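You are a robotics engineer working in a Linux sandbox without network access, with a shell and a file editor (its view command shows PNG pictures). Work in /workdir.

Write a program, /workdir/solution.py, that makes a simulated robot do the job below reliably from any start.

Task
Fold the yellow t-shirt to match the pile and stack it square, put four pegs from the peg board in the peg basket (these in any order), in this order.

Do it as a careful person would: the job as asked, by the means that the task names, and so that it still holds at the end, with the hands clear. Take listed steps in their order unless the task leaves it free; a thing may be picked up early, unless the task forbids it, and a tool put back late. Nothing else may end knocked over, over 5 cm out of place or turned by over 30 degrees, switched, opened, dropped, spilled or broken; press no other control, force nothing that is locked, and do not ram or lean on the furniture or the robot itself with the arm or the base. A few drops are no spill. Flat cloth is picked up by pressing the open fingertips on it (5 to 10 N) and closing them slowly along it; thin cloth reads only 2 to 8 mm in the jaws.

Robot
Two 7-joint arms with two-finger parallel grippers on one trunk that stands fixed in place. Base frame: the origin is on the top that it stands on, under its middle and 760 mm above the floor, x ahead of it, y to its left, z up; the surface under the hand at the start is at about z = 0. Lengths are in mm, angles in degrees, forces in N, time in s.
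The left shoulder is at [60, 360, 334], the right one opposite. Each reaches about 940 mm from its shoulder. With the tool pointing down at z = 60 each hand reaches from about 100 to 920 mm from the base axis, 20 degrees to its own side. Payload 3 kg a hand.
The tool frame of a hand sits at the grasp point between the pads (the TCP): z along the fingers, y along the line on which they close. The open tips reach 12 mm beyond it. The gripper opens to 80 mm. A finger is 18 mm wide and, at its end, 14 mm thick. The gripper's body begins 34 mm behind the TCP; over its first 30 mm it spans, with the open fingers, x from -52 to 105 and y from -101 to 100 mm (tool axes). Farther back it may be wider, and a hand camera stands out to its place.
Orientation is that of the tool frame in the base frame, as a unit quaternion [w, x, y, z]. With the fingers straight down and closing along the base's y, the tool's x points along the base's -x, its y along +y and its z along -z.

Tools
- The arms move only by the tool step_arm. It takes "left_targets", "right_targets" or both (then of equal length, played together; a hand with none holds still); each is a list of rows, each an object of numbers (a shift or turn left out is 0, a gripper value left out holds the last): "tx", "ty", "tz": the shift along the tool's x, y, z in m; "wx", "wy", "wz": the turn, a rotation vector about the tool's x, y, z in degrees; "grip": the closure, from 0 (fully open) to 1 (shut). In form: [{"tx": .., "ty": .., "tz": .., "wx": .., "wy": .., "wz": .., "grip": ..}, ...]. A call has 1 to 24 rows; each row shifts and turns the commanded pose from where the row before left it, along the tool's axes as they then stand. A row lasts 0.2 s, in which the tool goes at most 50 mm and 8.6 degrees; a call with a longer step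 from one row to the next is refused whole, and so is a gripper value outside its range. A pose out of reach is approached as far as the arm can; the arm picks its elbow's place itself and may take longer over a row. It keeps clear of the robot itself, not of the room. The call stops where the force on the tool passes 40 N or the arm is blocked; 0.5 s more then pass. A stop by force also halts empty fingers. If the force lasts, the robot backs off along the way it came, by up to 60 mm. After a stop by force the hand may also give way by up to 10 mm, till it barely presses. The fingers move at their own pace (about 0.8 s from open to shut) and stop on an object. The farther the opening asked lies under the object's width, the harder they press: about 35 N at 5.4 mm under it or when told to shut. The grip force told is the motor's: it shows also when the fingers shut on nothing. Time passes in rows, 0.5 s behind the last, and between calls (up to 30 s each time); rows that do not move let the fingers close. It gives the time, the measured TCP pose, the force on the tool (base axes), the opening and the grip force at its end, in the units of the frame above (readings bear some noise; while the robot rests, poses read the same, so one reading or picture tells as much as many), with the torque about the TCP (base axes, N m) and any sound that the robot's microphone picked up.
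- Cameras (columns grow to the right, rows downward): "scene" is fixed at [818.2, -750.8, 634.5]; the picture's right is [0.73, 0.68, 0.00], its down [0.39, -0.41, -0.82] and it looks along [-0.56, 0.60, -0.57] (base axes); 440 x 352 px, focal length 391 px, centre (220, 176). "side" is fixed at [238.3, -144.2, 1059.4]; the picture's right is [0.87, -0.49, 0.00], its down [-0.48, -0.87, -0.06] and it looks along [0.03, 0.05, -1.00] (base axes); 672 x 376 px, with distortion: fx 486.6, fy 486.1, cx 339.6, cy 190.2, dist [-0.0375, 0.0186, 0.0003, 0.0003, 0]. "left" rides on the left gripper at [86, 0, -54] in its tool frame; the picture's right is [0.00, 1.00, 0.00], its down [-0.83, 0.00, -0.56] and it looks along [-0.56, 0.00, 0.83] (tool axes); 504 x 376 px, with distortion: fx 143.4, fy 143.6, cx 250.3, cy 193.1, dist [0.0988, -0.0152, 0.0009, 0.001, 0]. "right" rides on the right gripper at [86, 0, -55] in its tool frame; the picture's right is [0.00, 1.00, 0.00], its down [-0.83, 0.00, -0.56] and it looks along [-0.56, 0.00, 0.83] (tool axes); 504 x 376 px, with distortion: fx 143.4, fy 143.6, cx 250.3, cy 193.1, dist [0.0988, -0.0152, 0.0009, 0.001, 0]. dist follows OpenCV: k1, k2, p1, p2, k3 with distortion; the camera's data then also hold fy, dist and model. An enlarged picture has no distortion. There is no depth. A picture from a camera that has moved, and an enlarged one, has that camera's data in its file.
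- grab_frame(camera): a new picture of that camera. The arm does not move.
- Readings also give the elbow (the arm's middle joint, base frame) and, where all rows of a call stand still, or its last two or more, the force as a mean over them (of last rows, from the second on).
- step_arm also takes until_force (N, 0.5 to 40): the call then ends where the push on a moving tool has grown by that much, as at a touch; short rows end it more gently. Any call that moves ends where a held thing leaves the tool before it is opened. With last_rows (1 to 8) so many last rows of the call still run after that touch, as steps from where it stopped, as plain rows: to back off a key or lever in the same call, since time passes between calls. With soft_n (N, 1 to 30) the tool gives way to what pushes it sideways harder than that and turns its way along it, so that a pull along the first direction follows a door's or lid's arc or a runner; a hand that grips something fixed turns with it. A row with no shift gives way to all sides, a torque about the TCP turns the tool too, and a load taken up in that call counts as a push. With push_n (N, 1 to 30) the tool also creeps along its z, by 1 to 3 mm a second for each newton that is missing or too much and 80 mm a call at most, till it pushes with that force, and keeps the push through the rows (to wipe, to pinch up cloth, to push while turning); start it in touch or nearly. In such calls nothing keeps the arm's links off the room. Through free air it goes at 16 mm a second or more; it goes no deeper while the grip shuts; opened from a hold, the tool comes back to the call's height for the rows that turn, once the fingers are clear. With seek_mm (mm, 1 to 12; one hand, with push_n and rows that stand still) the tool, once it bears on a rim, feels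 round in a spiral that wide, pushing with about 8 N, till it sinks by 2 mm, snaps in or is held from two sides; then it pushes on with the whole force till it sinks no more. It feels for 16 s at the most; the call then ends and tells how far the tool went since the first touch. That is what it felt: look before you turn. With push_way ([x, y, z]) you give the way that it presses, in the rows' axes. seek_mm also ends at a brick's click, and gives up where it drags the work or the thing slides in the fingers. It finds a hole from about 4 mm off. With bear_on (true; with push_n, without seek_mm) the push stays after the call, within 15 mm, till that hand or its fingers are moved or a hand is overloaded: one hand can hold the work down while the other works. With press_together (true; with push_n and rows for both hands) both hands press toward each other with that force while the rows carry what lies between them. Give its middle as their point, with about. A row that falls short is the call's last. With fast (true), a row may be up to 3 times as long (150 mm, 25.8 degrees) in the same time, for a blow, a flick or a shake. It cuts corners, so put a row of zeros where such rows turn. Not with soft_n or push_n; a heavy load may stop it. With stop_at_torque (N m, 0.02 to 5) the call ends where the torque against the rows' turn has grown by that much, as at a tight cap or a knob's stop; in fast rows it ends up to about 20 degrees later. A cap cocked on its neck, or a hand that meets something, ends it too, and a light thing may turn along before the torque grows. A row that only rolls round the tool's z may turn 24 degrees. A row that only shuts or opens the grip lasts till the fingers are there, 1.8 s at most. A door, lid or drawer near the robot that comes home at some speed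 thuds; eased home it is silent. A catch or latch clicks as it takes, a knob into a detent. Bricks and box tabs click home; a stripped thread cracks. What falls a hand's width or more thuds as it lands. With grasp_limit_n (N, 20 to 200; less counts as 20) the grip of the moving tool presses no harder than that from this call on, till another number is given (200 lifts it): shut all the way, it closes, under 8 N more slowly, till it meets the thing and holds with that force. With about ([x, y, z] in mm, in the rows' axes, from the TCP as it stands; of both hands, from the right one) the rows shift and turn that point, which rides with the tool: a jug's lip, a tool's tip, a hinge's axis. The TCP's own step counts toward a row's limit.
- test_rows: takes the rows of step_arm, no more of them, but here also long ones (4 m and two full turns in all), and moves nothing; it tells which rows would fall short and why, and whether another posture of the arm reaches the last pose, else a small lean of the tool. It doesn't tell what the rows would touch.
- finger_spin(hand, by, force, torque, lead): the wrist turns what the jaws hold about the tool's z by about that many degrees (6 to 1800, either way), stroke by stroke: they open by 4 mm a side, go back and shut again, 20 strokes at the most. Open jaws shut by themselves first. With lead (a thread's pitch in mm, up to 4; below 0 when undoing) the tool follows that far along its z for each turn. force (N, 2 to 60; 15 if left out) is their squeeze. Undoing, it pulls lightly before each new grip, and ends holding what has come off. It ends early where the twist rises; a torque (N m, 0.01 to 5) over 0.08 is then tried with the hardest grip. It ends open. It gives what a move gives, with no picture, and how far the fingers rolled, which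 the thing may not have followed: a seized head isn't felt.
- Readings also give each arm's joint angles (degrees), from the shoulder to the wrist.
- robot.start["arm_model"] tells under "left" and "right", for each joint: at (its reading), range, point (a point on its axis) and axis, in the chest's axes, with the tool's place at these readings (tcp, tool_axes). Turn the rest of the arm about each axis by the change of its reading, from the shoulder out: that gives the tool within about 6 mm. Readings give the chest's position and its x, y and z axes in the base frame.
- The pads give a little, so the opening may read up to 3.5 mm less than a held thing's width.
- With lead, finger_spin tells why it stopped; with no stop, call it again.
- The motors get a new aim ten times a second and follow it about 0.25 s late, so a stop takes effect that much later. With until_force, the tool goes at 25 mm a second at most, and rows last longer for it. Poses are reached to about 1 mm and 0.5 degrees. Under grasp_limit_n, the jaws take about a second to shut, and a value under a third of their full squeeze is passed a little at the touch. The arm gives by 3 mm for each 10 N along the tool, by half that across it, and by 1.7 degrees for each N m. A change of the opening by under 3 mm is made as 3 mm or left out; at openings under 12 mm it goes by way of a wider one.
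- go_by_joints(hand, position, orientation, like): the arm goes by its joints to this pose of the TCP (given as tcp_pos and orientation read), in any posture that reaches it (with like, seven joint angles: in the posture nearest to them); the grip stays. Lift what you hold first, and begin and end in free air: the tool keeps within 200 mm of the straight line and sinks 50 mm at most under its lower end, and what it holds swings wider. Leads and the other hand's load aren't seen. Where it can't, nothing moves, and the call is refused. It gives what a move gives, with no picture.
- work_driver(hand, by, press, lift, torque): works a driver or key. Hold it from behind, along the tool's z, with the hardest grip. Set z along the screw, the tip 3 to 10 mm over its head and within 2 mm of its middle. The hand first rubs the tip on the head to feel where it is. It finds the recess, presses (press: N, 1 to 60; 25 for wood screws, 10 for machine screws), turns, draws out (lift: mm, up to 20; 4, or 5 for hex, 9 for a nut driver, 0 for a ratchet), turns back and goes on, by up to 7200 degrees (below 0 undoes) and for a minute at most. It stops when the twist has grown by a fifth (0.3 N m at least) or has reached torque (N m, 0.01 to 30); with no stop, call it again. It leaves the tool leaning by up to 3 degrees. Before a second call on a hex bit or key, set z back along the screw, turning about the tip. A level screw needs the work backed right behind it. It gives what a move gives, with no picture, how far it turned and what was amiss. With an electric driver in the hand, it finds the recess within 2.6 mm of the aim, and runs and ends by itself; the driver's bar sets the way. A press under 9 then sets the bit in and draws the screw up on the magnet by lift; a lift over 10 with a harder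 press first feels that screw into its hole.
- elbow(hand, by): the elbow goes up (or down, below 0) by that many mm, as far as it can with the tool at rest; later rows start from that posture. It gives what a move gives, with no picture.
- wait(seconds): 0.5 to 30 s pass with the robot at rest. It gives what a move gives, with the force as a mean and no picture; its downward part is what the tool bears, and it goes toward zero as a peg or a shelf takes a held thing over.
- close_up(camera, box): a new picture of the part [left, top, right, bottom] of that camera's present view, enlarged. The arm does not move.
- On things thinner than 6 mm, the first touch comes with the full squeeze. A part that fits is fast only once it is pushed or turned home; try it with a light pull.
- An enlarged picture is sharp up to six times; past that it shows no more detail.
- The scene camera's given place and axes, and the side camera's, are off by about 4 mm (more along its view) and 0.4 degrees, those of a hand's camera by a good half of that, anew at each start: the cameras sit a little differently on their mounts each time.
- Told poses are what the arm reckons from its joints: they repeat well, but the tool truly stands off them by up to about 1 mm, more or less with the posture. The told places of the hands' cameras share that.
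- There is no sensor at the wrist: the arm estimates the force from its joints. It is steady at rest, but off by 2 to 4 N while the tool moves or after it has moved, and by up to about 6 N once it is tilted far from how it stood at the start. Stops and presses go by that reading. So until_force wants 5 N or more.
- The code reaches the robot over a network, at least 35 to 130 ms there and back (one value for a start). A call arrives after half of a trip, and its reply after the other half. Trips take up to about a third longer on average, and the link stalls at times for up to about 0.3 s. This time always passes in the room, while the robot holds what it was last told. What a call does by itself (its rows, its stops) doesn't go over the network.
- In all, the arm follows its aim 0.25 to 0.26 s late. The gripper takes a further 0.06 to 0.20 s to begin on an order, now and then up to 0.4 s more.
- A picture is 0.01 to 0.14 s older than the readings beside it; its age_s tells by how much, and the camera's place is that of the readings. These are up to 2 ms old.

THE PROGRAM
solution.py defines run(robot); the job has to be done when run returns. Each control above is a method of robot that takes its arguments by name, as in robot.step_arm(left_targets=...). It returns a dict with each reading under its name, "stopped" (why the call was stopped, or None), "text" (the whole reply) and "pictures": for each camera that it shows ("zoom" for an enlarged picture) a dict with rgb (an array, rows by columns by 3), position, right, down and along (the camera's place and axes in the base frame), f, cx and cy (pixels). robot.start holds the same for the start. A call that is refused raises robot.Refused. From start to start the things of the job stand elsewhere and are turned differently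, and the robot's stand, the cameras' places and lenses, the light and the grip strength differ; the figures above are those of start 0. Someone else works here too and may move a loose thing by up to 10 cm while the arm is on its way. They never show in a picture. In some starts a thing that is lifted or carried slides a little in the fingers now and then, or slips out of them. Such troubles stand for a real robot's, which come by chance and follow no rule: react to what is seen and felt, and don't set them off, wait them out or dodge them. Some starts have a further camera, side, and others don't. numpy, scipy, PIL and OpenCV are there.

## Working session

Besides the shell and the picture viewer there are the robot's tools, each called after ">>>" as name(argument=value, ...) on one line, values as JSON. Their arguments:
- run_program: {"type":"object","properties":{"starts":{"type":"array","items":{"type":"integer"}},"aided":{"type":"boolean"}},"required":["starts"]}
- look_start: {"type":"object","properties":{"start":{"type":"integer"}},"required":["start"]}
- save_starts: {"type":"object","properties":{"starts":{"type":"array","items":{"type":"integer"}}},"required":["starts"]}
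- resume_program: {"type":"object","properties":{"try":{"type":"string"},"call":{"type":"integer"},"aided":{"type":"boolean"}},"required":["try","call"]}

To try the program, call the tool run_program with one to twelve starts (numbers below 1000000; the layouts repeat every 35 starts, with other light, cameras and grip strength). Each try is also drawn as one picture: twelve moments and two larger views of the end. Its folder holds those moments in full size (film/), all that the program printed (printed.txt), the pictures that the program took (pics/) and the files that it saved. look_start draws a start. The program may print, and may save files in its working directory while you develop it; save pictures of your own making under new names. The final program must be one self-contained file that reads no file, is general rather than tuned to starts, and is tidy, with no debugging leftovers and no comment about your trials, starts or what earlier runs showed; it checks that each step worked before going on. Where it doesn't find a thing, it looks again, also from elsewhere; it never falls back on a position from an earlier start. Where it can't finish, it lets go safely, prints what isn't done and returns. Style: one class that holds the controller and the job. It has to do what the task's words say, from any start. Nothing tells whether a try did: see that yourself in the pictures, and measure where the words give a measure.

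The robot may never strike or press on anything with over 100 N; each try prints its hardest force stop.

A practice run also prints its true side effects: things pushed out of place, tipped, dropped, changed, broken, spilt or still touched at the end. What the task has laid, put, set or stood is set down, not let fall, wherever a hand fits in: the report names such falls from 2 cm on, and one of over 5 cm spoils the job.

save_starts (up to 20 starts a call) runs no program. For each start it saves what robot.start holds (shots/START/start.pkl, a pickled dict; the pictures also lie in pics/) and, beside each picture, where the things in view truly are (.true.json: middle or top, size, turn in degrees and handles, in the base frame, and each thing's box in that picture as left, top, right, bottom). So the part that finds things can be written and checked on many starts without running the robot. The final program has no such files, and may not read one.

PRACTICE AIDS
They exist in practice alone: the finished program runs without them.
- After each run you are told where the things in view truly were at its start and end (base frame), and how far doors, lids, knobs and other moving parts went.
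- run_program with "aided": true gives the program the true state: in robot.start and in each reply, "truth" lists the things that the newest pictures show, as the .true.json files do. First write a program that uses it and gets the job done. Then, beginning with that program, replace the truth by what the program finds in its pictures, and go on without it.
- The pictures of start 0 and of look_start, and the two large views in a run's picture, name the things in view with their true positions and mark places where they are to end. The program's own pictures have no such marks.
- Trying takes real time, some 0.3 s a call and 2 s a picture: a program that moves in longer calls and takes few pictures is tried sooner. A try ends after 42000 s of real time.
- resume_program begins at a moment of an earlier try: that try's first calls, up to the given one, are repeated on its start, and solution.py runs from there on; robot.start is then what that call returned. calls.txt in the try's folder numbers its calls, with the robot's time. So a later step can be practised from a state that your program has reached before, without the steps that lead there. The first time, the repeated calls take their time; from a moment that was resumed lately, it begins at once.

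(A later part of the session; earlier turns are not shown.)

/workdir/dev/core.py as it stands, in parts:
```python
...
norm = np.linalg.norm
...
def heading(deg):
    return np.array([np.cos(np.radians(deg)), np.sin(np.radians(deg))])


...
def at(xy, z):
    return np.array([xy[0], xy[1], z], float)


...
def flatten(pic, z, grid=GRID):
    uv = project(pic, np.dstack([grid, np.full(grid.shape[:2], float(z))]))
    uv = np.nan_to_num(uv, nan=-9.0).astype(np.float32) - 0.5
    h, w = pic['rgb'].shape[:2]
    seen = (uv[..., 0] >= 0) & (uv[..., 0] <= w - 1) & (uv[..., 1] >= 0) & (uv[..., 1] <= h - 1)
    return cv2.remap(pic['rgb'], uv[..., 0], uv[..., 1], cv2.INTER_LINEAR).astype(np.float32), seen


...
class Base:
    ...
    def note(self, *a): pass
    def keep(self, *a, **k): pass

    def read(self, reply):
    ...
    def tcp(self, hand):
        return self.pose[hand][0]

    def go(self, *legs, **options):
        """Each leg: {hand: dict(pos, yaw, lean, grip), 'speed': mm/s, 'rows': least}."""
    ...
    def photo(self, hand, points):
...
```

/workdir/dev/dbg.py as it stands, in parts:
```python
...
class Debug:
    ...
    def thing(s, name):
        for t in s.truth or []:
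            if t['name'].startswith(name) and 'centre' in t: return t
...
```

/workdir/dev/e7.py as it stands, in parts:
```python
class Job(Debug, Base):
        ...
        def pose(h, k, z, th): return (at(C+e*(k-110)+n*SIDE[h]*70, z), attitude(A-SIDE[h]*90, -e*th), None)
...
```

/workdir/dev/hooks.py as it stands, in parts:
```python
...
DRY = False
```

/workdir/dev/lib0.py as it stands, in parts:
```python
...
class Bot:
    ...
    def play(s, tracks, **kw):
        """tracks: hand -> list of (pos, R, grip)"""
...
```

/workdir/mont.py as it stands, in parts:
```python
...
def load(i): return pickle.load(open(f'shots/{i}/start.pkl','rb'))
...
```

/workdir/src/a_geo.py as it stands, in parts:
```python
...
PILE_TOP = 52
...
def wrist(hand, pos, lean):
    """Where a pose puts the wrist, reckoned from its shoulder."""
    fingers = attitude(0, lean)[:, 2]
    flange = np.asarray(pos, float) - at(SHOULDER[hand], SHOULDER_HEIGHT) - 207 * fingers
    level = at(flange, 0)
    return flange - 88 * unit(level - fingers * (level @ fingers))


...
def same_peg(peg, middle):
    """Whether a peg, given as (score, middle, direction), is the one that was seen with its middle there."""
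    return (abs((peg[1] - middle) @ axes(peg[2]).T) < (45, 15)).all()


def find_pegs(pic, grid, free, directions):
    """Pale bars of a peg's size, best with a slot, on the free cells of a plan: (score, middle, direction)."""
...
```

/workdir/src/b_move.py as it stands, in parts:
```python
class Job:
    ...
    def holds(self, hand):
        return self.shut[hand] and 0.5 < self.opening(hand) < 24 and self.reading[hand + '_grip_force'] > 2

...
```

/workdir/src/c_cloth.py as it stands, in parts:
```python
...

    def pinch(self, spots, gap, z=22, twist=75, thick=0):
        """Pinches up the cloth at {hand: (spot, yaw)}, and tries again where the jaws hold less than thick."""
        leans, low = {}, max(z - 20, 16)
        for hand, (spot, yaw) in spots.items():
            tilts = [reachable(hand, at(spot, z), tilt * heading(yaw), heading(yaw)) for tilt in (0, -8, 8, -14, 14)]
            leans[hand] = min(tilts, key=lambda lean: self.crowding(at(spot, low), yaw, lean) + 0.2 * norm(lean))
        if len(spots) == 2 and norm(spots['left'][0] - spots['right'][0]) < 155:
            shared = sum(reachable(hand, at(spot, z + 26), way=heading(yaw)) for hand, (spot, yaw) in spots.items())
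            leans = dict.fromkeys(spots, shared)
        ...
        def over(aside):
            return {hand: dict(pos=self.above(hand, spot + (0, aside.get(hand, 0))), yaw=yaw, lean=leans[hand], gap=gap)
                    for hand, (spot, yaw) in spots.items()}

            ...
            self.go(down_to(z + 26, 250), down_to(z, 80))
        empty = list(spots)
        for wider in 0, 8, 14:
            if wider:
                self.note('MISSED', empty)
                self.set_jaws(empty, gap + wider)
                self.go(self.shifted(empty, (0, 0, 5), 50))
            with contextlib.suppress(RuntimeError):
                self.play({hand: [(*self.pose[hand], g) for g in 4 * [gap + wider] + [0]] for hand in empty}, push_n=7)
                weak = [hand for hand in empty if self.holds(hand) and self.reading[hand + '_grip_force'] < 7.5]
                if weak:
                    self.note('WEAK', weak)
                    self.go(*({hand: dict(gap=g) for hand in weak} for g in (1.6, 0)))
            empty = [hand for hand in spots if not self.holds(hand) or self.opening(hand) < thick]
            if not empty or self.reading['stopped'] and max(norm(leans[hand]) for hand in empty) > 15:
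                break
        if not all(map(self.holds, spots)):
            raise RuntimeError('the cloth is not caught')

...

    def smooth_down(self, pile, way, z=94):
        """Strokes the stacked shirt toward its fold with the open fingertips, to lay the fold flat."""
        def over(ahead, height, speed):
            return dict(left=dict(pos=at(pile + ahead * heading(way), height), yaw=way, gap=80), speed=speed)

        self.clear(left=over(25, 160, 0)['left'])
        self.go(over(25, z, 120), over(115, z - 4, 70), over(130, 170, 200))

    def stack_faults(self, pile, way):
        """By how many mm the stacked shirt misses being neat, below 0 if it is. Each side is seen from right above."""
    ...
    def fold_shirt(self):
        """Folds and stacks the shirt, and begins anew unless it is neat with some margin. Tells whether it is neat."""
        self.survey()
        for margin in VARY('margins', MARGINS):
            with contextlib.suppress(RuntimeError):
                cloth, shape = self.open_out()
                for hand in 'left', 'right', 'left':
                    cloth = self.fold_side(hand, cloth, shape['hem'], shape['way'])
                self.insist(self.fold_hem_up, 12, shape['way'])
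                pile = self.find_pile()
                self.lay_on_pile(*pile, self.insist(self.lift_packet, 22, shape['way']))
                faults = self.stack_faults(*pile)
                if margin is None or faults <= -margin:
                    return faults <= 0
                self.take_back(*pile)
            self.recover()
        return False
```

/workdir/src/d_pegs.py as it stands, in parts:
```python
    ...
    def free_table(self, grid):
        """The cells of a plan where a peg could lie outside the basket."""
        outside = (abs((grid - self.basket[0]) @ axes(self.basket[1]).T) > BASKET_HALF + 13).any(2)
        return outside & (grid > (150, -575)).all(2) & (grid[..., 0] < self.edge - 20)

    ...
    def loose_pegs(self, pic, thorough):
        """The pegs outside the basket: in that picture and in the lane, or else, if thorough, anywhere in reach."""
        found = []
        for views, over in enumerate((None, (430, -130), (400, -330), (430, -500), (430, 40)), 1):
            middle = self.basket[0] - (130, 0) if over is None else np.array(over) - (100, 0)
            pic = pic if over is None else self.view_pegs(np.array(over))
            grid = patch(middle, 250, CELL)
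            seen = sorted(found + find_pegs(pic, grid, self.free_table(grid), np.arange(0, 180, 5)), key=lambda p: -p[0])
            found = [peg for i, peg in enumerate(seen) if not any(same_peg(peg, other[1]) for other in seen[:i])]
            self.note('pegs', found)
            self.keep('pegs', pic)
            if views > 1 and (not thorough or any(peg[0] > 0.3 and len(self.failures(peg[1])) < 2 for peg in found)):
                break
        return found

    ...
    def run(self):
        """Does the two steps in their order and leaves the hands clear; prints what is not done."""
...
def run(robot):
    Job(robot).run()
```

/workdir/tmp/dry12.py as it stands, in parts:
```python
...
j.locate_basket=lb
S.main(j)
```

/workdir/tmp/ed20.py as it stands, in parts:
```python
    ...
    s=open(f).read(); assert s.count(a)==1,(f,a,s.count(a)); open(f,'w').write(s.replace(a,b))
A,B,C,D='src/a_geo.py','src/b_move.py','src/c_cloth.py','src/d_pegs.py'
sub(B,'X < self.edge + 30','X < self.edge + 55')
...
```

```bash
cd /workdir; cat > tmp/t55.py <<'E'
import glob,re,ast,sys,numpy as np,pickle
sys.path.insert(0,'/workdir/dev')
from kin import fk
R=[]
for r in sorted(glob.glob('runs/02[23]_start*')):
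    L=open(r+'/log.txt').read().split('\n'); J={}
    for l in open(r+'/joints.txt'):
        t,rest=l.split(' ',1); a,b=rest.strip().split('] ['); J[round(float(t),1)]=(ast.literal_eval(a+']'),ast.literal_eval('['+b))
    for i,l in enumerate(L):
        m=re.match(r'\[ *\d+\| *([\d.]+)\] (\w+)',l)
        if not m or 'push_n' not in l or m[2]!='test': continue
        t=float(m[1]); f=re.search(r'row (\d+) \((\w+) hand\): the force on the tool passed its limit at (\d+)',L[i+1])
        g=re.search(r'([LR]) (-?\d+) (-?\d+) (-?\d+) \(',l); T=next((x for x in L[i:i+7] if 'TEST' in x),None)
        if T and t in J: R.append(dict(run=r[5:],h=g[1],q=np.array(J[t][g[1]=='R']),F=int(f[3]) if f else 0,kind=T.split()[1:3],z=int(g[4])))
B=[e for e in R if e['kind'][0]=='bare']
for name,S in (('bare',B),('cloth',pickle.load(open('tmp/t47.pkl','rb')))):
    print(name)
    for k,edges in ((3,(0,135,145,150,155,160,165,168,180)),(5,(-20,0,5,10,15,20,25,30,90))):
        print(' j%d'%(k+1),[(lo,'%d/%d'%(sum(e['F']>0 for e in T),len(T))) for lo,hi in zip(edges,edges[1:]) for T in [[e for e in S if lo<=e['q'][k]<hi]]])
for r in sorted({e['run'] for e in B}):
    print(r,[(e['kind'][1],int(e['q'][3]),int(e['q'][5]),e['F']) for e in B if e['run']==r and (e['F'] or '022' in r)], sorted({(e['kind'][1],int(e['q'][3])) for e in B if e['run']==r and e['kind'][1] in 'V'})[:1])
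E
python3 tmp/t55.py; grep -h -B3 -A3 "at 78 N" runs/023_start5/log.txt | cut -c1-250 | head; grep -B5 'fell short' runs/023_*/log.txt | grep -E 'plan|take_peg [0-9]|feel|short' | cut -c1-200
```

```text
bare
 j4 [(0, '0/32'), (135, '0/72'), (145, '2/60'), (150, '2/68'), (155, '1/21'), (160, '7/32'), (165, '8/20'), (168, '11/51')]
 j6 [(-20, '5/22'), (0, '0/11'), (5, '2/18'), (10, '2/23'), (15, '0/25'), (20, '14/53'), (25, '3/10'), (30, '5/194')]
cloth
 j4 [(0, '2/757'), (135, '0/321'), (145, '0/221'), (150, '0/182'), (155, '1/211'), (160, '5/211'), (165, '3/74'), (168, '8/98')]
 j6 [(-20, '0/154'), (0, '1/212'), (5, '2/288'), (10, '4/386'), (15, '6/349'), (20, '3/325'), (25, '2/193'), (30, '1/165')]
022_start0 [('A', 169, 25, 67), ('A', 169, 24, 0), ('A', 170, 23, 0), ('A', 168, 20, 0), ('A', 167, 21, 40), ('A', 167, 21, 52)] []
022_start1 [('A', 169, 24, 0), ('A', 170, 24, 0), ('A', 170, 22, 40), ('A', 168, 19, 0), ('A', 168, 21, 0), ('A', 167, 20, 0)] []
022_start10 [('A', 167, 31, 67), ('A', 168, 30, 0), ('A', 168, 29, 0), ('A', 169, 18, 0), ('A', 169, 19, 0), ('A', 168, 18, 0)] []
022_start11 [('A', 169, 25, 0), ('A', 170, 23, 0), ('A', 169, 18, 0), ('A', 168, 19, 0), ('A', 168, 19, 0)] []
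022_start2 [('A', 170, 24, 0), ('A', 169, 24, 40), ('A', 170, 23, 90), ('A', 167, 21, 0), ('A', 167, 22, 40), ('A', 167, 22, 45)] []
022_start3 [('A', 169, 24, 0), ('A', 170, 24, 0), ('A', 170, 23, 0), ('A', 167, 21, 0), ('A', 167, 22, 40), ('A', 167, 22, 40)] []
022_start4 [('A', 169, 25, 40), ('A', 169, 25, 0), ('A', 170, 23, 40), ('A', 168, 20, 0), ('A', 168, 20, 0), ('A', 168, 21, 0)] []
022_start5 [('A', 169, 25, 0), ('A', 170, 24, 40), ('A', 170, 23, 40), ('A', 168, 21, 0), ('A', 167, 22, 0), ('A', 167, 22, 0)] []
022_start6 [('A', 169, 25, 40), ('A', 169, 24, 0), ('A', 170, 23, 0), ('A', 168, 21, 0), ('A', 167, 22, 0), ('A', 167, 22, 0)] []
022_start7 [('A', 169, 25, 0), ('A', 170, 24, 0), ('A', 170, 23, 0), ('A', 168, 21, 0), ('A', 167, 22, 0), ('A', 167, 22, 0)] []
022_start8 [('A', 170, 24, 0), ('A', 170, 25, 0), ('A', 170, 23, 0), ('A', 168, 20, 0), ('A', 168, 20, 65), ('A', 167, 20, 0)] []
022_start9 [('A', 169, 25, 0), ('A', 169, 24, 0), ('A', 170, 23, 40)] []
023_start10 [] [('V', 157)]
023_start2 [('P', 160, 10, 47), ('V', 163, -2, 72)] [('V', 162)]
023_start22 [('C', 147, 36, 40)] [('V', 160)]
023_start24 [] [('V', 149)]
023_start28 [('V', 161, -1, 75), ('D', 151, 35, 40)] [('V', 161)]
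023_start31 [] [('V', 155)]
023_start32 [] [('V', 153)]
023_start33 [('V', 162, -1, 40), ('P', 158, 12, 40)] [('V', 162)]
023_start4 [] [('V', 152)]
023_start5 [('P', 163, 9, 48), ('V', 166, -5, 40), ('P', 162, 9, 47), ('V', 164, -3, 78), ('C', 153, 33, 40)] [('V', 164)]
023_start6 [('C', 148, 35, 40)] [('V', 160)]
023_start9 [] [('V', 145)]
    TEST bare R [246.0, 114.0] pitch 24 z 15.3 w 0.0 -> 0.0 held False [8.6] None
[ 128| 80.4] test 5 L 247 112 18 (0 -0 2) F 1 0 -1 w30.0 g0 j17/-6
[ 131| 82.1] test {'push_n': 7} 5 L 247 112 12 (-0 0 6) F 1 -1 0 w24.0 g0 j18/-8
       stopped in row 5 (left hand): the force on the tool passed its limit at 78 N (the readings are from after the stop); the commanded pose is now the measured one []
    TEST bare V [247.0, 112.0] pitch 0 z 12.1 w 24.0 -> 24.0 held False [0.0] stopped in row 5 (left hand): the force on the tool passed its limit at 78 N (the readings are from after the 
[ 133| 83.7] test 5 L 248 113 21 (-0 -0 -1) F 1 1 0 w30.0 g0 j19/26
[ 137| 85.7] test {'push_n': 7} 5 L 245 115 15 (3 -2 6) F -3 -1 8 w0.0 g21 j20/25
    TEST bare A [248.0, 113.0] pitch 24 z 14.9 w 0.0 -> 0.0 held False [7.8] None
runs/023_start10/log.txt-    plan 34.6 left [271.0, -381.5] -2.0 [5.0, -0.2] 34.0 False
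runs/023_start10/log.txt-[ 927|163.3] take_peg 1 L 272 -382 134 (-1 0 1) F 1 -1 1 w34.0 g0 j57/30
runs/023_start10/log.txt-[ 929|164.3] take_peg 4 L 271 -381 97 (0 -0 -53) F 0 -1 0 w34.0 g0 j61/29
runs/023_start10/log.txt:    TROUBLE an arm fell short of its goal basket_pegs>take_peg>go>play
runs/023_start2/log.txt-    plan 39.3 left [248.3, -344.6] -82.0 [-8.9, -1.3] 34.0 False
runs/023_start2/log.txt-[ 699|326.4] take_peg 1 L 249 -345 135 (-0 0 -0) F 0 2 -0 w33.7 g0 j45/6
runs/023_start2/log.txt-[ 700|327.3] take_peg 4 L 248 -345 102 (0 0 -58) F 1 2 0 w33.7 g0 j49/6
runs/023_start2/log.txt:    TROUBLE an arm fell short of its goal basket_pegs>take_peg>go>play
runs/023_start2/log.txt-    plan 88.9 left [249.9, -354.9] -82.0 [-8.9, -1.3] 34.0 False
runs/023_start2/log.txt-[ 747|350.9] take_peg 1 L 250 -355 135 (-0 0 -0) F 1 2 0 w33.7 g0 j48/4
runs/023_start2/log.txt-[ 749|352.6] take_peg 4 L 250 -356 97 (-0 1 -53) F 2 2 1 w33.7 g0 j51/5
runs/023_start2/log.txt:    TROUBLE an arm fell short of its goal basket_pegs>take_peg>go>play
runs/023_start33/log.txt-    plan 40.1 left [255.3, -421.7] -103.0 [-3.4, -14.6] 34.0 False
runs/023_start33/log.txt-[ 577|282.8] take_peg 1 L 255 -422 136 (1 0 -1) F 0 0 1 w33.5 g0 j56/22
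runs/023_start33/log.txt-[ 579|284.3] take_peg 4 L 255 -421 43 (0 -1 1) F -1 1 1 w33.5 g0 j66/21
runs/023_start33/log.txt-[ 584|287.5] feel {'until_force': 5} 13 L 255 -421 38 (0 -1 -24) F -1 -0 1 w33.5 g0 j66/18
runs/023_start33/log.txt:    TROUBLE an arm fell short of its goal basket_pegs>take_peg>feel>go>play
runs/023_start6/log.txt-    plan 57.6 left [229.9, -400.2] -227.0 [3.4, -3.7] 49.0 False
runs/023_start6/log.txt-[ 593|309.8] take_peg 11 L 234 -397 134 (-5 -3 1) F -2 0 2 w48.9 g0 j90/90
runs/023_start6/log.txt-[ 595|310.7] take_peg 4 L 234 -397 134 (-5 -3 -90) F -2 0 2 w48.9 g0 j90/90
runs/023_start6/log.txt:    TROUBLE an arm fell short of its goal basket_pegs>take_peg>go>play
```

```bash
cd /workdir; cat tmp/t44.py; for r in runs/021_start*; do echo $r $(ls $r | grep -E 'oblique.jpg' | tr '\n' ' ') $(grep -E 'variant' $r/log.txt | grep -o "zs.*") ; grep -E '^    (TRUE|RESULT)' $r/log.txt | sed -E "s/'own_corners.*'top_z'/top/" | cut -c1-210; done
```

```text
import glob,cv2,numpy as np,sys
run,name=sys.argv[1:3]; ims=[]
for s in sys.argv[3:]:
    for f in sorted(glob.glob(f'runs/{run}_start{s}/*_{name}.jpg'))[:1]:
        im=cv2.imread(f); h,w=im.shape[:2]; k=min(380/w,300/h); im=cv2.resize(im,None,fx=k,fy=k,interpolation=cv2.INTER_AREA)
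        o=np.zeros((300,380,3),np.uint8); o[:im.shape[0],:im.shape[1]]=im; cv2.putText(o,s,(5,18),0,.6,(0,255,0),2); ims.append(o)
while len(ims)%4: ims.append(ims[0]*0)
cv2.imwrite('tmp/o.jpg',np.vstack([np.hstack(ims[i:i+4]) for i in range(0,len(ims),4)]))
runs/021_start0 17_oblique.jpg 20_oblique.jpg 23_oblique.jpg zs': [100, 88]}
    TRUE {'centre': [372.0, 382.0, 67.0], 'corners': [[266.0, 301.0, 55.0], [461.0, 292.0, 81.0], [472.0, 448.0, 69.0], [244.0, 456.0, 57.0]], 'top_z': 96.0, 'own_corners': [[296.0, 368.0, 64.0], [296.0, 411.0,
    RESULT True
    TRUE {'centre': [372.0, 382.0, 67.0], 'corners': [[266.0, 301.0, 55.0], [461.0, 292.0, 80.0], [472.0, 448.0, 69.0], [244.0, 456.0, 57.0]], 'top_z': 94.0, 'own_corners': [[296.0, 368.0, 64.0], [296.0, 411.0,
    RESULT2 100 -5.7
    TRUE {'centre': [380.0, 382.0, 66.0], 'corners': [[267.0, 311.0, 65.0], [470.0, 286.0, 51.0], [487.0, 448.0, 64.0], [288.0, 477.0, 80.0]], 'top_z': 94.0, 'own_corners': [[297.0, 368.0, 63.0], [297.0, 412.0,
    RESULT2 88 6.8
runs/021_start1 19_oblique.jpg 22_oblique.jpg 25_oblique.jpg zs': [94, 82]}
    TRUE {'centre': [406.0, 306.0, 68.0], 'corners': [[269.0, 347.0, 61.0], [323.0, 189.0, 58.0], [503.0, 245.0, 60.0], [476.0, 402.0, 86.0]], 'top_z': 97.0, 'own_corners': [[332.0, 235.0, 61.0], [342.0, 335.0,
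    RESULT True
    TRUE {'centre': [411.0, 307.0, 67.0], 'corners': [[276.0, 350.0, 63.0], [324.0, 191.0, 59.0], [518.0, 248.0, 75.0], [493.0, 403.0, 83.0]], 'top_z': 88.0, 'own_corners': [[333.0, 237.0, 62.0], [342.0, 335.0,
    RESULT2 94 -2.7
    TRUE {'centre': [444.0, 317.0, 63.0], 'corners': [[322.0, 366.0, 73.0], [362.0, 205.0, 74.0], [551.0, 251.0, 51.0], [524.0, 409.0, 41.0]], 'top_z': 86.0, 'own_corners': [[350.0, 247.0, 57.0], [368.0, 345.0,
    RESULT2 82 30.0
runs/021_start10 27_oblique.jpg 30_oblique.jpg 33_oblique.jpg zs': [94, 82]}
    TRUE {'centre': [430.0, 373.0, 69.0], 'corners': [[302.0, 296.0, 49.0], [495.0, 281.0, 85.0], [533.0, 436.0, 76.0], [340.0, 480.0, 49.0]], 'top_z': 99.0, 'own_corners': [[339.0, 354.0, 58.0], [390.0, 447.0,
    RESULT False
    TRUE {'centre': [445.0, 371.0, 67.0], 'corners': [[323.0, 292.0, 70.0], [521.0, 274.0, 75.0], [560.0, 429.0, 68.0], [370.0, 485.0, 60.0]], 'top_z': 92.0, 'own_corners': [[341.0, 354.0, 55.0], [394.0, 445.0,
    RESULT2 94 4.8
    TRUE {'centre': [486.0, 368.0, 62.0], 'corners': [[364.0, 315.0, 57.0], [542.0, 265.0, 37.0], [587.0, 418.0, 36.0], [442.0, 485.0, 74.0]], 'top_z': 95.0, 'own_corners': [[364.0, 360.0, 60.0], [443.0, 444.0,
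    RESULT2 82 inf
runs/021_start18 20_oblique.jpg 23_oblique.jpg 26_oblique.jpg zs': [100, 88]}
    TRUE {'centre': [391.0, 329.0, 66.0], 'corners': [[246.0, 266.0, 32.0], [464.0, 218.0, 72.0], [504.0, 396.0, 59.0], [295.0, 439.0, 43.0]], 'top_z': 98.0, 'own_corners': [[335.0, 285.0, 58.0], [384.0, 371.0,
    RESULT True
    TRUE {'centre': [392.0, 329.0, 66.0], 'corners': [[246.0, 266.0, 32.0], [468.0, 217.0, 69.0], [516.0, 385.0, 60.0], [295.0, 439.0, 44.0]], 'top_z': 96.0, 'own_corners': [[335.0, 285.0, 58.0], [384.0, 371.0,
    RESULT2 100 -4.2
    TRUE {'centre': [401.0, 329.0, 66.0], 'corners': [[250.0, 268.0, 48.0], [481.0, 221.0, 62.0], [520.0, 386.0, 62.0], [307.0, 440.0, 57.0]], 'top_z': 94.0, 'own_corners': [[340.0, 286.0, 58.0], [390.0, 369.0,
    RESULT2 88 -0.14
runs/021_start2 18_oblique.jpg 21_oblique.jpg 24_oblique.jpg zs': [88, 76]}
    TRUE {'centre': [406.0, 308.0, 69.0], 'corners': [[299.0, 400.0, 55.0], [292.0, 217.0, 54.0], [495.0, 226.0, 69.0], [498.0, 384.0, 75.0]], 'top_z': 94.0, 'own_corners': [[327.0, 281.0, 59.0], [337.0, 368.0,
    RESULT True
    TRUE {'centre': [417.0, 310.0, 67.0], 'corners': [[308.0, 217.0, 62.0], [514.0, 226.0, 66.0], [520.0, 383.0, 63.0], [324.0, 407.0, 60.0]], 'top_z': 90.0, 'own_corners': [[331.0, 282.0, 58.0], [341.0, 369.0,
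    RESULT2 88 -0.14
    TRUE {'centre': [471.0, 310.0, 57.0], 'corners': [[381.0, 225.0, 66.0], [538.0, 222.0, 11.0], [545.0, 392.0, 17.0], [410.0, 418.0, 72.0]], 'top_z': 92.0, 'own_corners': [[372.0, 282.0, 57.0], [388.0, 362.0,
    RESULT2 76 inf
runs/021_start24 16_oblique.jpg 19_oblique.jpg 22_oblique.jpg zs': [100, 88]}
    TRUE {'centre': [375.0, 350.0, 67.0], 'corners': [[223.0, 349.0, 50.0], [320.0, 207.0, 52.0], [496.0, 323.0, 72.0], [428.0, 461.0, 58.0]], 'top_z': 97.0, 'own_corners': [[349.0, 253.0, 60.0], [324.0, 366.0,
    RESULT True
    TRUE {'centre': [376.0, 350.0, 67.0], 'corners': [[223.0, 349.0, 50.0], [320.0, 207.0, 52.0], [499.0, 323.0, 68.0], [437.0, 463.0, 78.0]], 'top_z': 89.0, 'own_corners': [[349.0, 253.0, 60.0], [324.0, 366.0,
    RESULT2 100 -2.7
    TRUE {'centre': [385.0, 357.0, 66.0], 'corners': [[237.0, 367.0, 66.0], [319.0, 223.0, 60.0], [511.0, 336.0, 67.0], [453.0, 472.0, 65.0]], 'top_z': 88.0, 'own_corners': [[351.0, 261.0, 60.0], [328.0, 370.0,
    RESULT2 88 -6.5
runs/021_start25 16_oblique.jpg 19_oblique.jpg 22_oblique.jpg zs': [94, 82]}
    TRUE {'centre': [393.0, 316.0, 67.0], 'corners': [[261.0, 394.0, 44.0], [271.0, 228.0, 48.0], [493.0, 235.0, 57.0], [489.0, 405.0, 75.0]], 'top_z': 93.0, 'own_corners': [[338.0, 238.0, 57.0], [350.0, 348.0,
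    RESULT True
    TRUE {'centre': [393.0, 317.0, 66.0], 'corners': [[261.0, 394.0, 44.0], [272.0, 228.0, 48.0], [494.0, 235.0, 65.0], [493.0, 406.0, 69.0]], 'top_z': 91.0, 'own_corners': [[338.0, 238.0, 57.0], [350.0, 348.0,
    RESULT2 94 -5.6
    TRUE {'centre': [406.0, 317.0, 65.0], 'corners': [[279.0, 394.0, 60.0], [296.0, 224.0, 60.0], [511.0, 237.0, 69.0], [509.0, 405.0, 70.0]], 'top_z': 89.0, 'own_corners': [[343.0, 241.0, 57.0], [353.0, 348.0,
    RESULT2 82 -5.9
runs/021_start31 18_oblique.jpg 21_oblique.jpg 24_oblique.jpg zs': [94, 82]}
    TRUE {'centre': [368.0, 360.0, 66.0], 'corners': [[255.0, 274.0, 47.0], [455.0, 275.0, 75.0], [471.0, 442.0, 76.0], [249.0, 454.0, 53.0]], 'top_z': 93.0, 'own_corners': [[305.0, 324.0, 60.0], [325.0, 399.0,
    RESULT True
    TRUE {'centre': [369.0, 360.0, 66.0], 'corners': [[255.0, 274.0, 47.0], [465.0, 274.0, 76.0], [477.0, 442.0, 73.0], [250.0, 454.0, 53.0]], 'top_z': 87.0, 'own_corners': [[306.0, 324.0, 60.0], [325.0, 399.0,
    RESULT2 94 -8.1
    TRUE {'centre': [379.0, 359.0, 65.0], 'corners': [[267.0, 268.0, 42.0], [481.0, 274.0, 70.0], [488.0, 442.0, 62.0], [264.0, 453.0, 64.0]], 'top_z': 85.0, 'own_corners': [[312.0, 324.0, 63.0], [329.0, 397.0,
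    RESULT2 82 -7.5
runs/021_start32 19_oblique.jpg 22_oblique.jpg 25_oblique.jpg zs': [88, 76]}
    TRUE {'centre': [395.0, 390.0, 67.0], 'corners': [[263.0, 329.0, 51.0], [472.0, 287.0, 62.0], [507.0, 436.0, 69.0], [270.0, 482.0, 52.0]], 'top_z': 94.0, 'own_corners': [[318.0, 346.0, 56.0], [354.0, 437.0,
    RESULT False
    TRUE {'centre': [410.0, 385.0, 65.0], 'corners': [[279.0, 320.0, 57.0], [494.0, 288.0, 68.0], [518.0, 440.0, 76.0], [289.0, 474.0, 63.0]], 'top_z': 87.0, 'own_corners': [[322.0, 346.0, 56.0], [362.0, 435.0,
    RESULT2 88 3.3
    TRUE {'centre': [467.0, 373.0, 54.0], 'corners': [[359.0, 288.0, 67.0], [539.0, 280.0, 13.0], [555.0, 438.0, 16.0], [368.0, 463.0, 69.0]], 'top_z': 87.0, 'own_corners': [[385.0, 322.0, 56.0], [413.0, 421.0,
    RESULT2 76 inf
runs/021_start33 21_oblique.jpg 24_oblique.jpg 27_oblique.jpg zs': [100, 88]}
    TRUE {'centre': [439.0, 300.0, 67.0], 'corners': [[299.0, 240.0, 51.0], [514.0, 201.0, 71.0], [542.0, 363.0, 79.0], [322.0, 403.0, 45.0]], 'top_z': 99.0, 'own_corners': [[380.0, 240.0, 57.0], [417.0, 341.0,
    RESULT True
    TRUE {'centre': [441.0, 300.0, 66.0], 'corners': [[299.0, 240.0, 51.0], [526.0, 206.0, 65.0], [551.0, 361.0, 79.0], [322.0, 404.0, 45.0]], 'top_z': 95.0, 'own_corners': [[381.0, 240.0, 57.0], [417.0, 341.0,
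    RESULT2 100 -7.3
    TRUE {'centre': [453.0, 299.0, 65.0], 'corners': [[316.0, 234.0, 59.0], [530.0, 197.0, 73.0], [574.0, 355.0, 73.0], [345.0, 407.0, 61.0]], 'top_z': 89.0, 'own_corners': [[381.0, 239.0, 57.0], [426.0, 338.0,
    RESULT2 88 -3.4
runs/021_start5 22_oblique.jpg 25_oblique.jpg 28_oblique.jpg zs': [88, 76]}
    TRUE {'centre': [443.0, 282.0, 68.0], 'corners': [[310.0, 312.0, 57.0], [378.0, 159.0, 56.0], [552.0, 247.0, 63.0], [492.0, 393.0, 83.0]], 'top_z': 95.0, 'own_corners': [[378.0, 219.0, 57.0], [348.0, 300.0,
    RESULT True
    TRUE {'centre': [457.0, 291.0, 66.0], 'corners': [[336.0, 346.0, 72.0], [398.0, 176.0, 85.0], [576.0, 262.0, 71.0], [519.0, 404.0, 55.0]], 'top_z': 94.0, 'own_corners': [[379.0, 219.0, 56.0], [347.0, 300.0,
    RESULT2 88 15.8
    TRUE {'centre': [493.0, 308.0, 60.0], 'corners': [[368.0, 344.0, 62.0], [431.0, 196.0, 68.0], [595.0, 272.0, 41.0], [538.0, 408.0, 29.0]], 'top_z': 115.0, 'own_corners': [[403.0, 232.0, 63.0], [378.0, 304.0
    RESULT2 76 inf
runs/021_start8 20_oblique.jpg 23_oblique.jpg 26_oblique.jpg zs': [88, 76]}
    TRUE {'centre': [390.0, 325.0, 67.0], 'corners': [[267.0, 240.0, 56.0], [468.0, 225.0, 65.0], [490.0, 392.0, 81.0], [299.0, 440.0, 49.0]], 'top_z': 91.0, 'own_corners': [[323.0, 293.0, 53.0], [335.0, 401.0,
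    RESULT True
    TRUE {'centre': [409.0, 326.0, 66.0], 'corners': [[291.0, 255.0, 70.0], [501.0, 230.0, 57.0], [517.0, 394.0, 55.0], [337.0, 448.0, 61.0]], 'top_z': 89.0, 'own_corners': [[330.0, 294.0, 53.0], [349.0, 406.0,
    RESULT2 88 1.47
    TRUE {'centre': [458.0, 322.0, 59.0], 'corners': [[375.0, 239.0, 67.0], [525.0, 230.0, 22.0], [538.0, 400.0, 22.0], [392.0, 430.0, 87.0]], 'top_z': 102.0, 'own_corners': [[367.0, 294.0, 58.0], [379.0, 393.0
    RESULT2 76 inf
```

```bash
cd /workdir; python3 - <<'E'
import glob,cv2,numpy as np
rows=[]
for s in (0,24,33,1,25,31):
    F=sorted(glob.glob(f'runs/021_start{s}/*_oblique.jpg'))[:2]; row=[]
    for f in F:
        im=cv2.imread(f); h,w=im.shape[:2]; k=min(400/w,320/h); im=cv2.resize(im,None,fx=k,fy=k,interpolation=cv2.INTER_AREA)
        o=np.zeros((320,400,3),np.uint8); o[:im.shape[0],:im.shape[1]]=im; cv2.putText(o,str(s),(5,18),0,.6,(0,255,0),2); row.append(o)
    rows.append(np.hstack(row))
cv2.imwrite('tmp/o.jpg',np.vstack([np.hstack(rows[i:i+2]) for i in (0,2,4)]))
E
```

```text
(no output)
```

View /workdir/tmp/o.jpg

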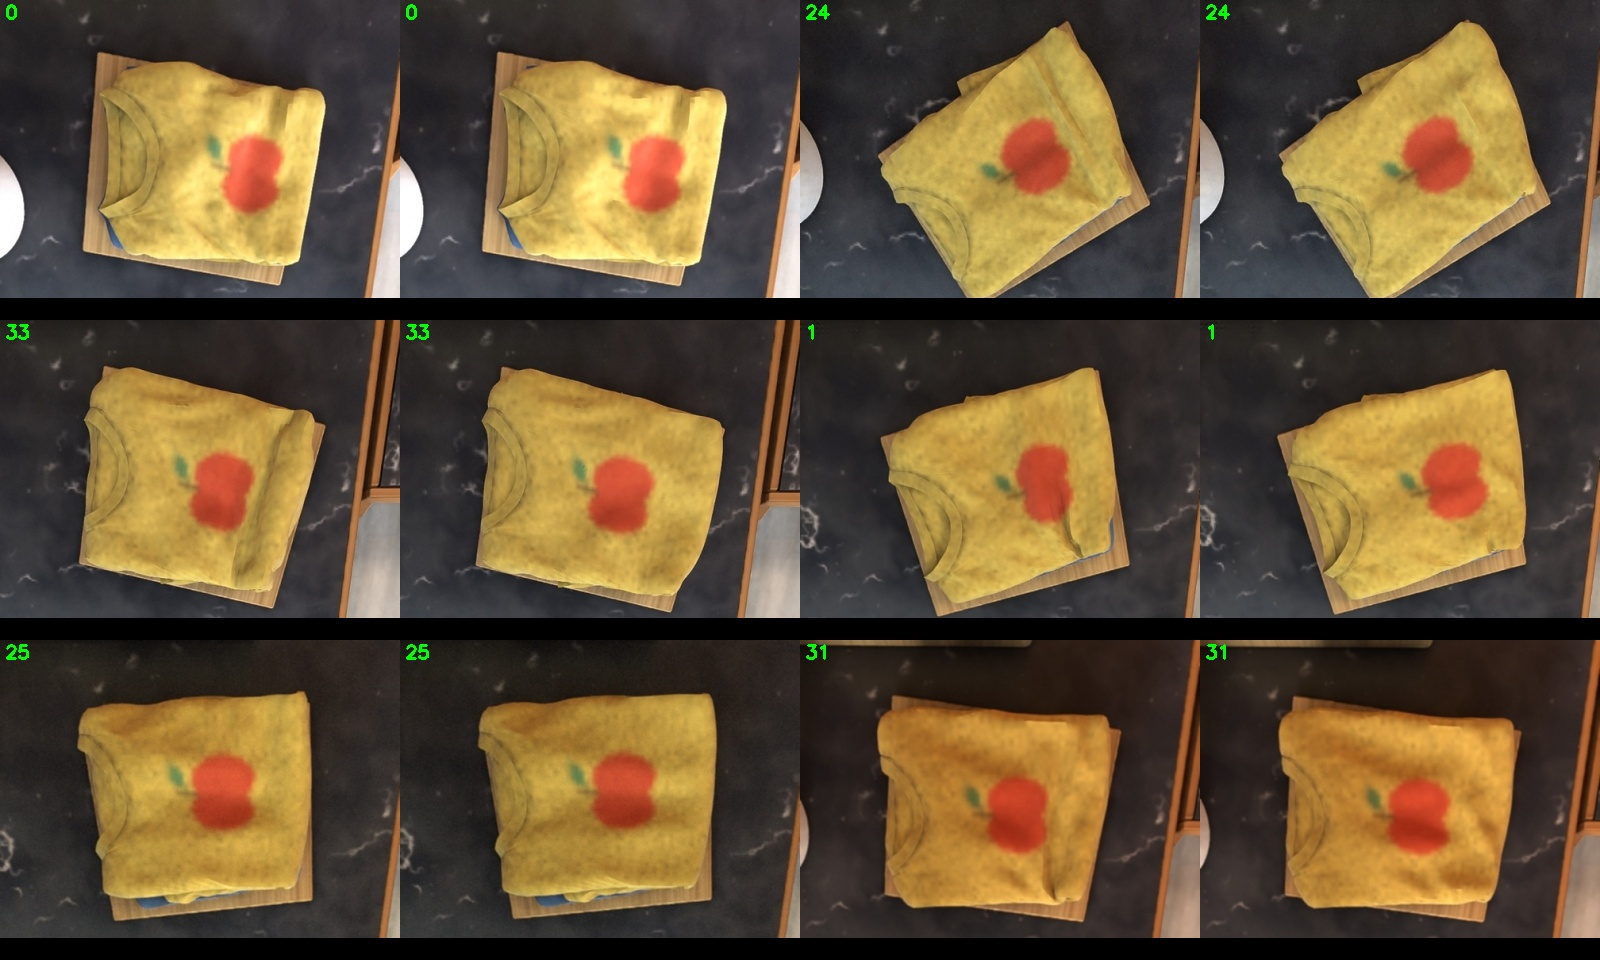

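```bash
cd /workdir; for f in runs/023_*/log.txt; do grep -E 'plan |close \[|TROUBLE|    pegs |take_peg 1 |FUMBLE' $f | grep -B4 -E 'not where|not in the jaws' | grep -v '^--' | grep -E 'plan|close|TROUB' | cut -c1-170 | sed "s/^/${f:14:2}/" ; done | head -64; grep -l take_back runs/0[12]*/log.txt | wc -l;  grep -h 'TROUBLE.*take_back' runs/0[12]*/log.txt | cut -c1-200
```

```text
22    plan 0.5 right [368.0, -336.0] 75.0 [0.0, 0.0] 34.0 True
22    close [[0.9300000071525574, [356.0, -381.0], 75], [0.8999999761581421, [310.0, -373.0], 81]] [[358.0, -381.0, 18.0], 76.0]
22    TROUBLE the peg is not where it was seen basket_pegs>take_peg
22    plan 30.2 left [318.0, -326.0] -95.0 [0.0, 0.0] 34.0 False
22    close [[0.8700000047683716, [313.0, -375.0], 82], [0.28999999165534973, [252.0, -335.0], 106]] [[312.0, -373.0, 18.0], 81.0]
22    TROUBLE the peg is not where it was seen basket_pegs>take_peg
28    close [[0.5799999833106995, [440.0, -49.0], 38], [0.4399999976158142, [378.0, -83.0], 23]] [[316.0, -403.0, 18.0], 76.0]
28    plan 2.2 right [378.0, -83.0] 23.0 [0.0, 0.0] 34.0 True
28    TROUBLE the peg is not in the jaws basket_pegs>take_peg
28    plan 0.83 right [436.0, -44.0] 65.0 [0.0, 0.0] 34.0 True
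28    close [] [[316.0, -403.0, 18.0], 76.0]
28    TROUBLE the peg is not where it was seen basket_pegs>take_peg
28    plan 3.3 right [396.0, -362.0] -10.0 [0.0, 0.0] 34.0 True
28    close [] [[361.0, -416.0, 18.0], 71.0]
28    TROUBLE the peg is not where it was seen basket_pegs>take_peg
33    close [[0.9599999785423279, [353.2, -386.3], 95], [0.949999988079071, [307.2, -392.3], 101], [0.9300000071525574, [254.2, -434.3], 80]] [[353.0, -384.0, 18.0], 96.0]
33    plan 7.9 right [354.4, -400.3] 95.0 [0.0, 0.0] 34.0 True
33    TROUBLE the peg is not in the jaws basket_pegs>take_peg
33    plan 0.17 right [376.0, -348.0] 95.0 [0.0, 0.0] 34.0 True
33    close [[0.9800000190734863, [380.0, -398.0], 95], [0.9200000166893005, [306.0, -391.0], 101]] [[381.0, -397.0, 18.0], 97.0]
33    TROUBLE the peg is not where it was seen basket_pegs>take_peg
6
    TROUBLE the cloth has slipped main>take_back>check_hold
    TROUBLE the cloth has slipped main>take_back>check_hold
    TROUBLE the cloth has slipped main>take_back>check_hold
    TROUBLE the cloth has slipped main>take_back>check_hold
    TROUBLE the cloth has slipped main>take_back>check_holdsed: -e expression #1, char 7: unknown option to 's'
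sed: -e expression #1, char 7: unknown option to 's'
sed: -e expression #1, char 7: unknown option to 's'
sed: -e expression #1, char 7: unknown option to 's'
sed: -e expression #1, char 7: unknown option to 's'
```

```bash
cd /workdir; grep -B9 -m1 'not where' runs/023_start22/log.txt | grep -E 'pegs' | cut -c1-330; grep -B9 -m1 'not where' runs/023_start33/log.txt | grep -E 'pegs' | cut -c1-330;  grep -B14 -m1 'not in the jaws' runs/023_start33/log.txt | cut -c1-130
```

```text
    pegs [[0.8999999761581421, [254.2, -332.3], 120], [0.8299999833106995, [310.2, -368.3], 80], [0.800000011920929, [354.2, -382.3], 75]]
    keep 06_pegs
    pegs [[0.8999999761581421, [254.2, -332.3], 120], [0.8299999833106995, [310.2, -368.3], 80], [0.800000011920929, [354.2, -382.3], 75], [0.5299999713897705, [368.0, -336.0], 75]]
    keep 07_pegs
    TROUBLE the peg is not where it was seen basket_pegs>take_peg
    pegs [[1.0499999523162842, [254.2, -437.3], 80], [0.8799999952316284, [308.2, -393.3], 100], [0.8500000238418579, [382.2, -399.3], 100]]
    keep 09_pegs
    pegs [[1.0499999523162842, [254.2, -437.3], 80], [0.8799999952316284, [308.2, -393.3], 100], [0.8500000238418579, [382.2, -399.3], 100], [0.44999998807907104, [300.0, -346.0], 95], [0.3499999940395355, [376.0, -348.0], 95]]
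    keep 10_pegs
    TROUBLE the peg is not where it was seen basket_pegs>take_peg
    plan 22.6 right [353.4, -395.3] 95.0 [0.0, 0.0] 34.0 True
[ 292|160.1] clear 5 L 400 400 340 (-0 -0 0) F -2 0 0 w40.0 g0 j-38/-15 R 394 -396 135 (-0 0 0) F -2 2 0 w33.5 g0 j-14/-40
    close [[0.9599999785423279, [353.2, -386.3], 95], [0.949999988079071, [307.2, -392.3], 101], [0.9300000071525574, [254.2, -434
    keep 08_close
    plan 7.9 right [354.4, -400.3] 95.0 [0.0, 0.0] 34.0 True
[ 300|163.8] take_peg 1 R 393 -399 134 (-0 -2 1) F -1 2 -1 w33.5 g0 j-14/-40
[ 302|165.2] take_peg 4 R 356 -400 44 (-1 -0 -0) F 0 -0 0 w33.5 g0 j9/-26
[ 305|166.7] feel {'until_force': 5} 13 R 354 -400 40 (0 -1 -26) F -1 -1 1 w33.5 g0 j11/-21
       stopped in row 4 (right hand): the force on the tool changed by as much as was asked; the commanded pose now lies on the ro
[ 307|167.5] feel 1 R 354 -400 43 (-0 -0 -0) F -2 0 0 w33.5 g0 j10/-25
[ 310|168.7] feel {'until_force': 5} 13 R 355 -400 40 (-0 -0 -26) F -2 -1 -0 w33.5 g0 j11/-22
       stopped in row 3 (right hand): the force on the tool changed by as much as was asked; the commanded pose now lies on the ro
[ 312|169.5] feel 1 R 355 -400 41 (-0 0 0) F -2 -1 -1 w33.5 g0 j10/-22
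[ 314|170.5] take_peg 1 R 355 -400 41 (0 0 0) F -2 -1 -1 w0.0 g30 j10/-22
    TROUBLE the peg is not in the jaws basket_pegs>take_peg
```

```bash
cd /workdir; python3 - <<'E'
def sub(s,a,b):
    assert s.count(a)==1,(s.count(a),a); return s.replace(a,b)
s=open('src/d_pegs.py').read()
s=sub(s,'''            seen = sorted(found + find_pegs(pic, grid, self.free_table(grid), np.arange(0, 180, 5)), key=lambda p: -p[0])
            found = [peg for i, peg in enumerate(seen) if not any(same_peg(peg, other[1]) for other in seen[:i])]
''','''            found += [peg for peg in find_pegs(pic, grid, self.free_table(grid), np.arange(0, 180, 5))
                      if flatten(pic, 24, peg[1] + [np.outer((-48, 48), heading(peg[2]))])[1].all()]
            found.sort(key=lambda peg: -peg[0])
            found = [peg for i, peg in enumerate(found) if not any(same_peg(peg, other[1]) for other in found[:i])]
''')
open('src/d_pegs.py','w').write(s)
s=open('src/c_cloth.py').read()
s=sub(s,'''    def pinch(self, spots''','''    def nip(self, hands, gap):
        """Presses the open fingertips on the cloth and shuts them. Cramped arms ease off first, or they may chatter."""
        cramped = any(norm(self.lean[h]) > 4 and norm(wrist(h, self.tcp(h), self.lean[h])) < 310 for h in hands)
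        self.play({h: [(*self.pose[h], g) for g in 4 * [gap] + [gap if cramped else 0]] for h in hands}, push_n=7)
        if cramped:
            self.note('EASE', hands)
            self.play({h: [(self.tcp(h) + (0, 0, 1.5), self.pose[h][1], g) for g in (None, 0)] for h in hands})
        weak = [hand for hand in hands if self.holds(hand) and self.reading[hand + '_grip_force'] < 7.5]
        if weak:
            self.note('WEAK', weak)
            self.go(*({hand: dict(gap=g) for hand in weak} for g in (1.6, 0)))

    def pinch(self, spots''')
a=s.index("                self.play({hand: [(*self.pose[hand], g) for g in 4 * [gap + wider]"); b=s.index("            empty = [hand for hand in spots if not self.holds")
s=s[:a]+"                self.nip(empty, gap + wider)\n"+s[b:]
s=sub(s,"def smooth_down(self, pile, way, z=94):","def smooth_down(self, pile, way):")
s=sub(s,"self.go(over(25, z, 120), over(115, z - 4, 70), over(130, 170, 200))","self.go(over(25, PILE_TOP + 46, 120), over(115, PILE_TOP + 41, 70), over(130, 170, 200))")
s=sub(s,"                faults = self.stack_faults(*pile)\n","                self.smooth_down(*pile)\n                faults = self.stack_faults(*pile)\n                self.note('RESULT', faults)\n")
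open('src/c_cloth.py','w').write(s)
E
cat > dev/v24.py <<'E'
def variant(st): return {}
def main(j):
    def portrait(pile,way):
        j.note('TRUE', j.thing('yellow'), j.thing('folded blue'))
        if not DRY: j.keep('oblique', j.photo('left', [at(pile+[x, y], z) for x in (-130, 130) for y in (-130, 130) for z in (0, 90)]))
    j.portrait=portrait
    j.run()
E
python3 build.py dev dev/v24.py; python3 tmp/dry10.py 2>&1 | grep -v CLOSE | tail -12 | cut -c1-160; sed -i 's/^S.main(j)/j.survey(); j.basket_pegs()/' tmp/dry12.py; rm tmp/dry/log.txt;  python3 tmp/dry12.py | tail -3; grep '  pegs' tmp/dry/log.txt | head -3 | cut -c1-200; cp -r src src_024
```

```text
1480 lines
flips 123.64999999999995
stack 184.04999999999998
back 200.34999999999994
== 19 624.0 (np.float64(-280.0), np.float64(146.0))
spread 25.000000000000004
turn 42.699999999999996 [array([530.08929269,  35.00001688]), array([249.91073305,  34.9999731 ])]
lay 62.599999999999994 [array([237.35240076, 143.78185875]), array([ 186.64749197, -143.78179387])]
lay2 81.89999999999999 [array([237.35245915, 143.7818298 ]), array([ 186.64748772, -143.78178254])]
JOINTS fold_side>look>overhead>clear>repose>go_by_joints left [340. -75. 560.] [ 61.   5.  -0.  77.  -8. 111. -31.] 0
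flips 123.74999999999996
stack 185.35
back 202.24999999999994
JOINTS basket_pegs>take_peg>repose>go_by_joints left [ 324. -296.  135.] [ 68.  41.   0.  88.   0.  51. -32.] 0
JOINTS basket_pegs>take_peg>repose>go_by_joints left [ 278. -290.  135.] [ 71.  37.   0.  95.   0.  48. -24.] 0
JOINTS basket_pegs>take_peg>repose>go_by_joints left [ 234. -272.  135.] [ 75.  32.   0. 103.   0.  45. -25.] 0
    pegs [[1.0800000429153442, [369.6, -360.0], 80], [0.9200000166893005, [231.6, -288.0], 80], [0.8799999952316284, [277.6, -292.0], 85], [0.8600000143051147, [323.6, -296.0], 80]]
    pegs [[1.0800000429153442, [369.6, -360.0], 80], [0.9800000190734863, [232.0, -286.0], 80], [0.949999988079071, [278.0, -290.0], 85], [0.9300000071525574, [324.0, -296.0], 80]]
    pegs [[1.0800000429153442, [369.6, -360.0], 80], [0.9200000166893005, [231.6, -288.0], 80], [0.8799999952316284, [277.6, -292.0], 85], [0.8600000143051147, [323.6, -296.0], 80]]
```

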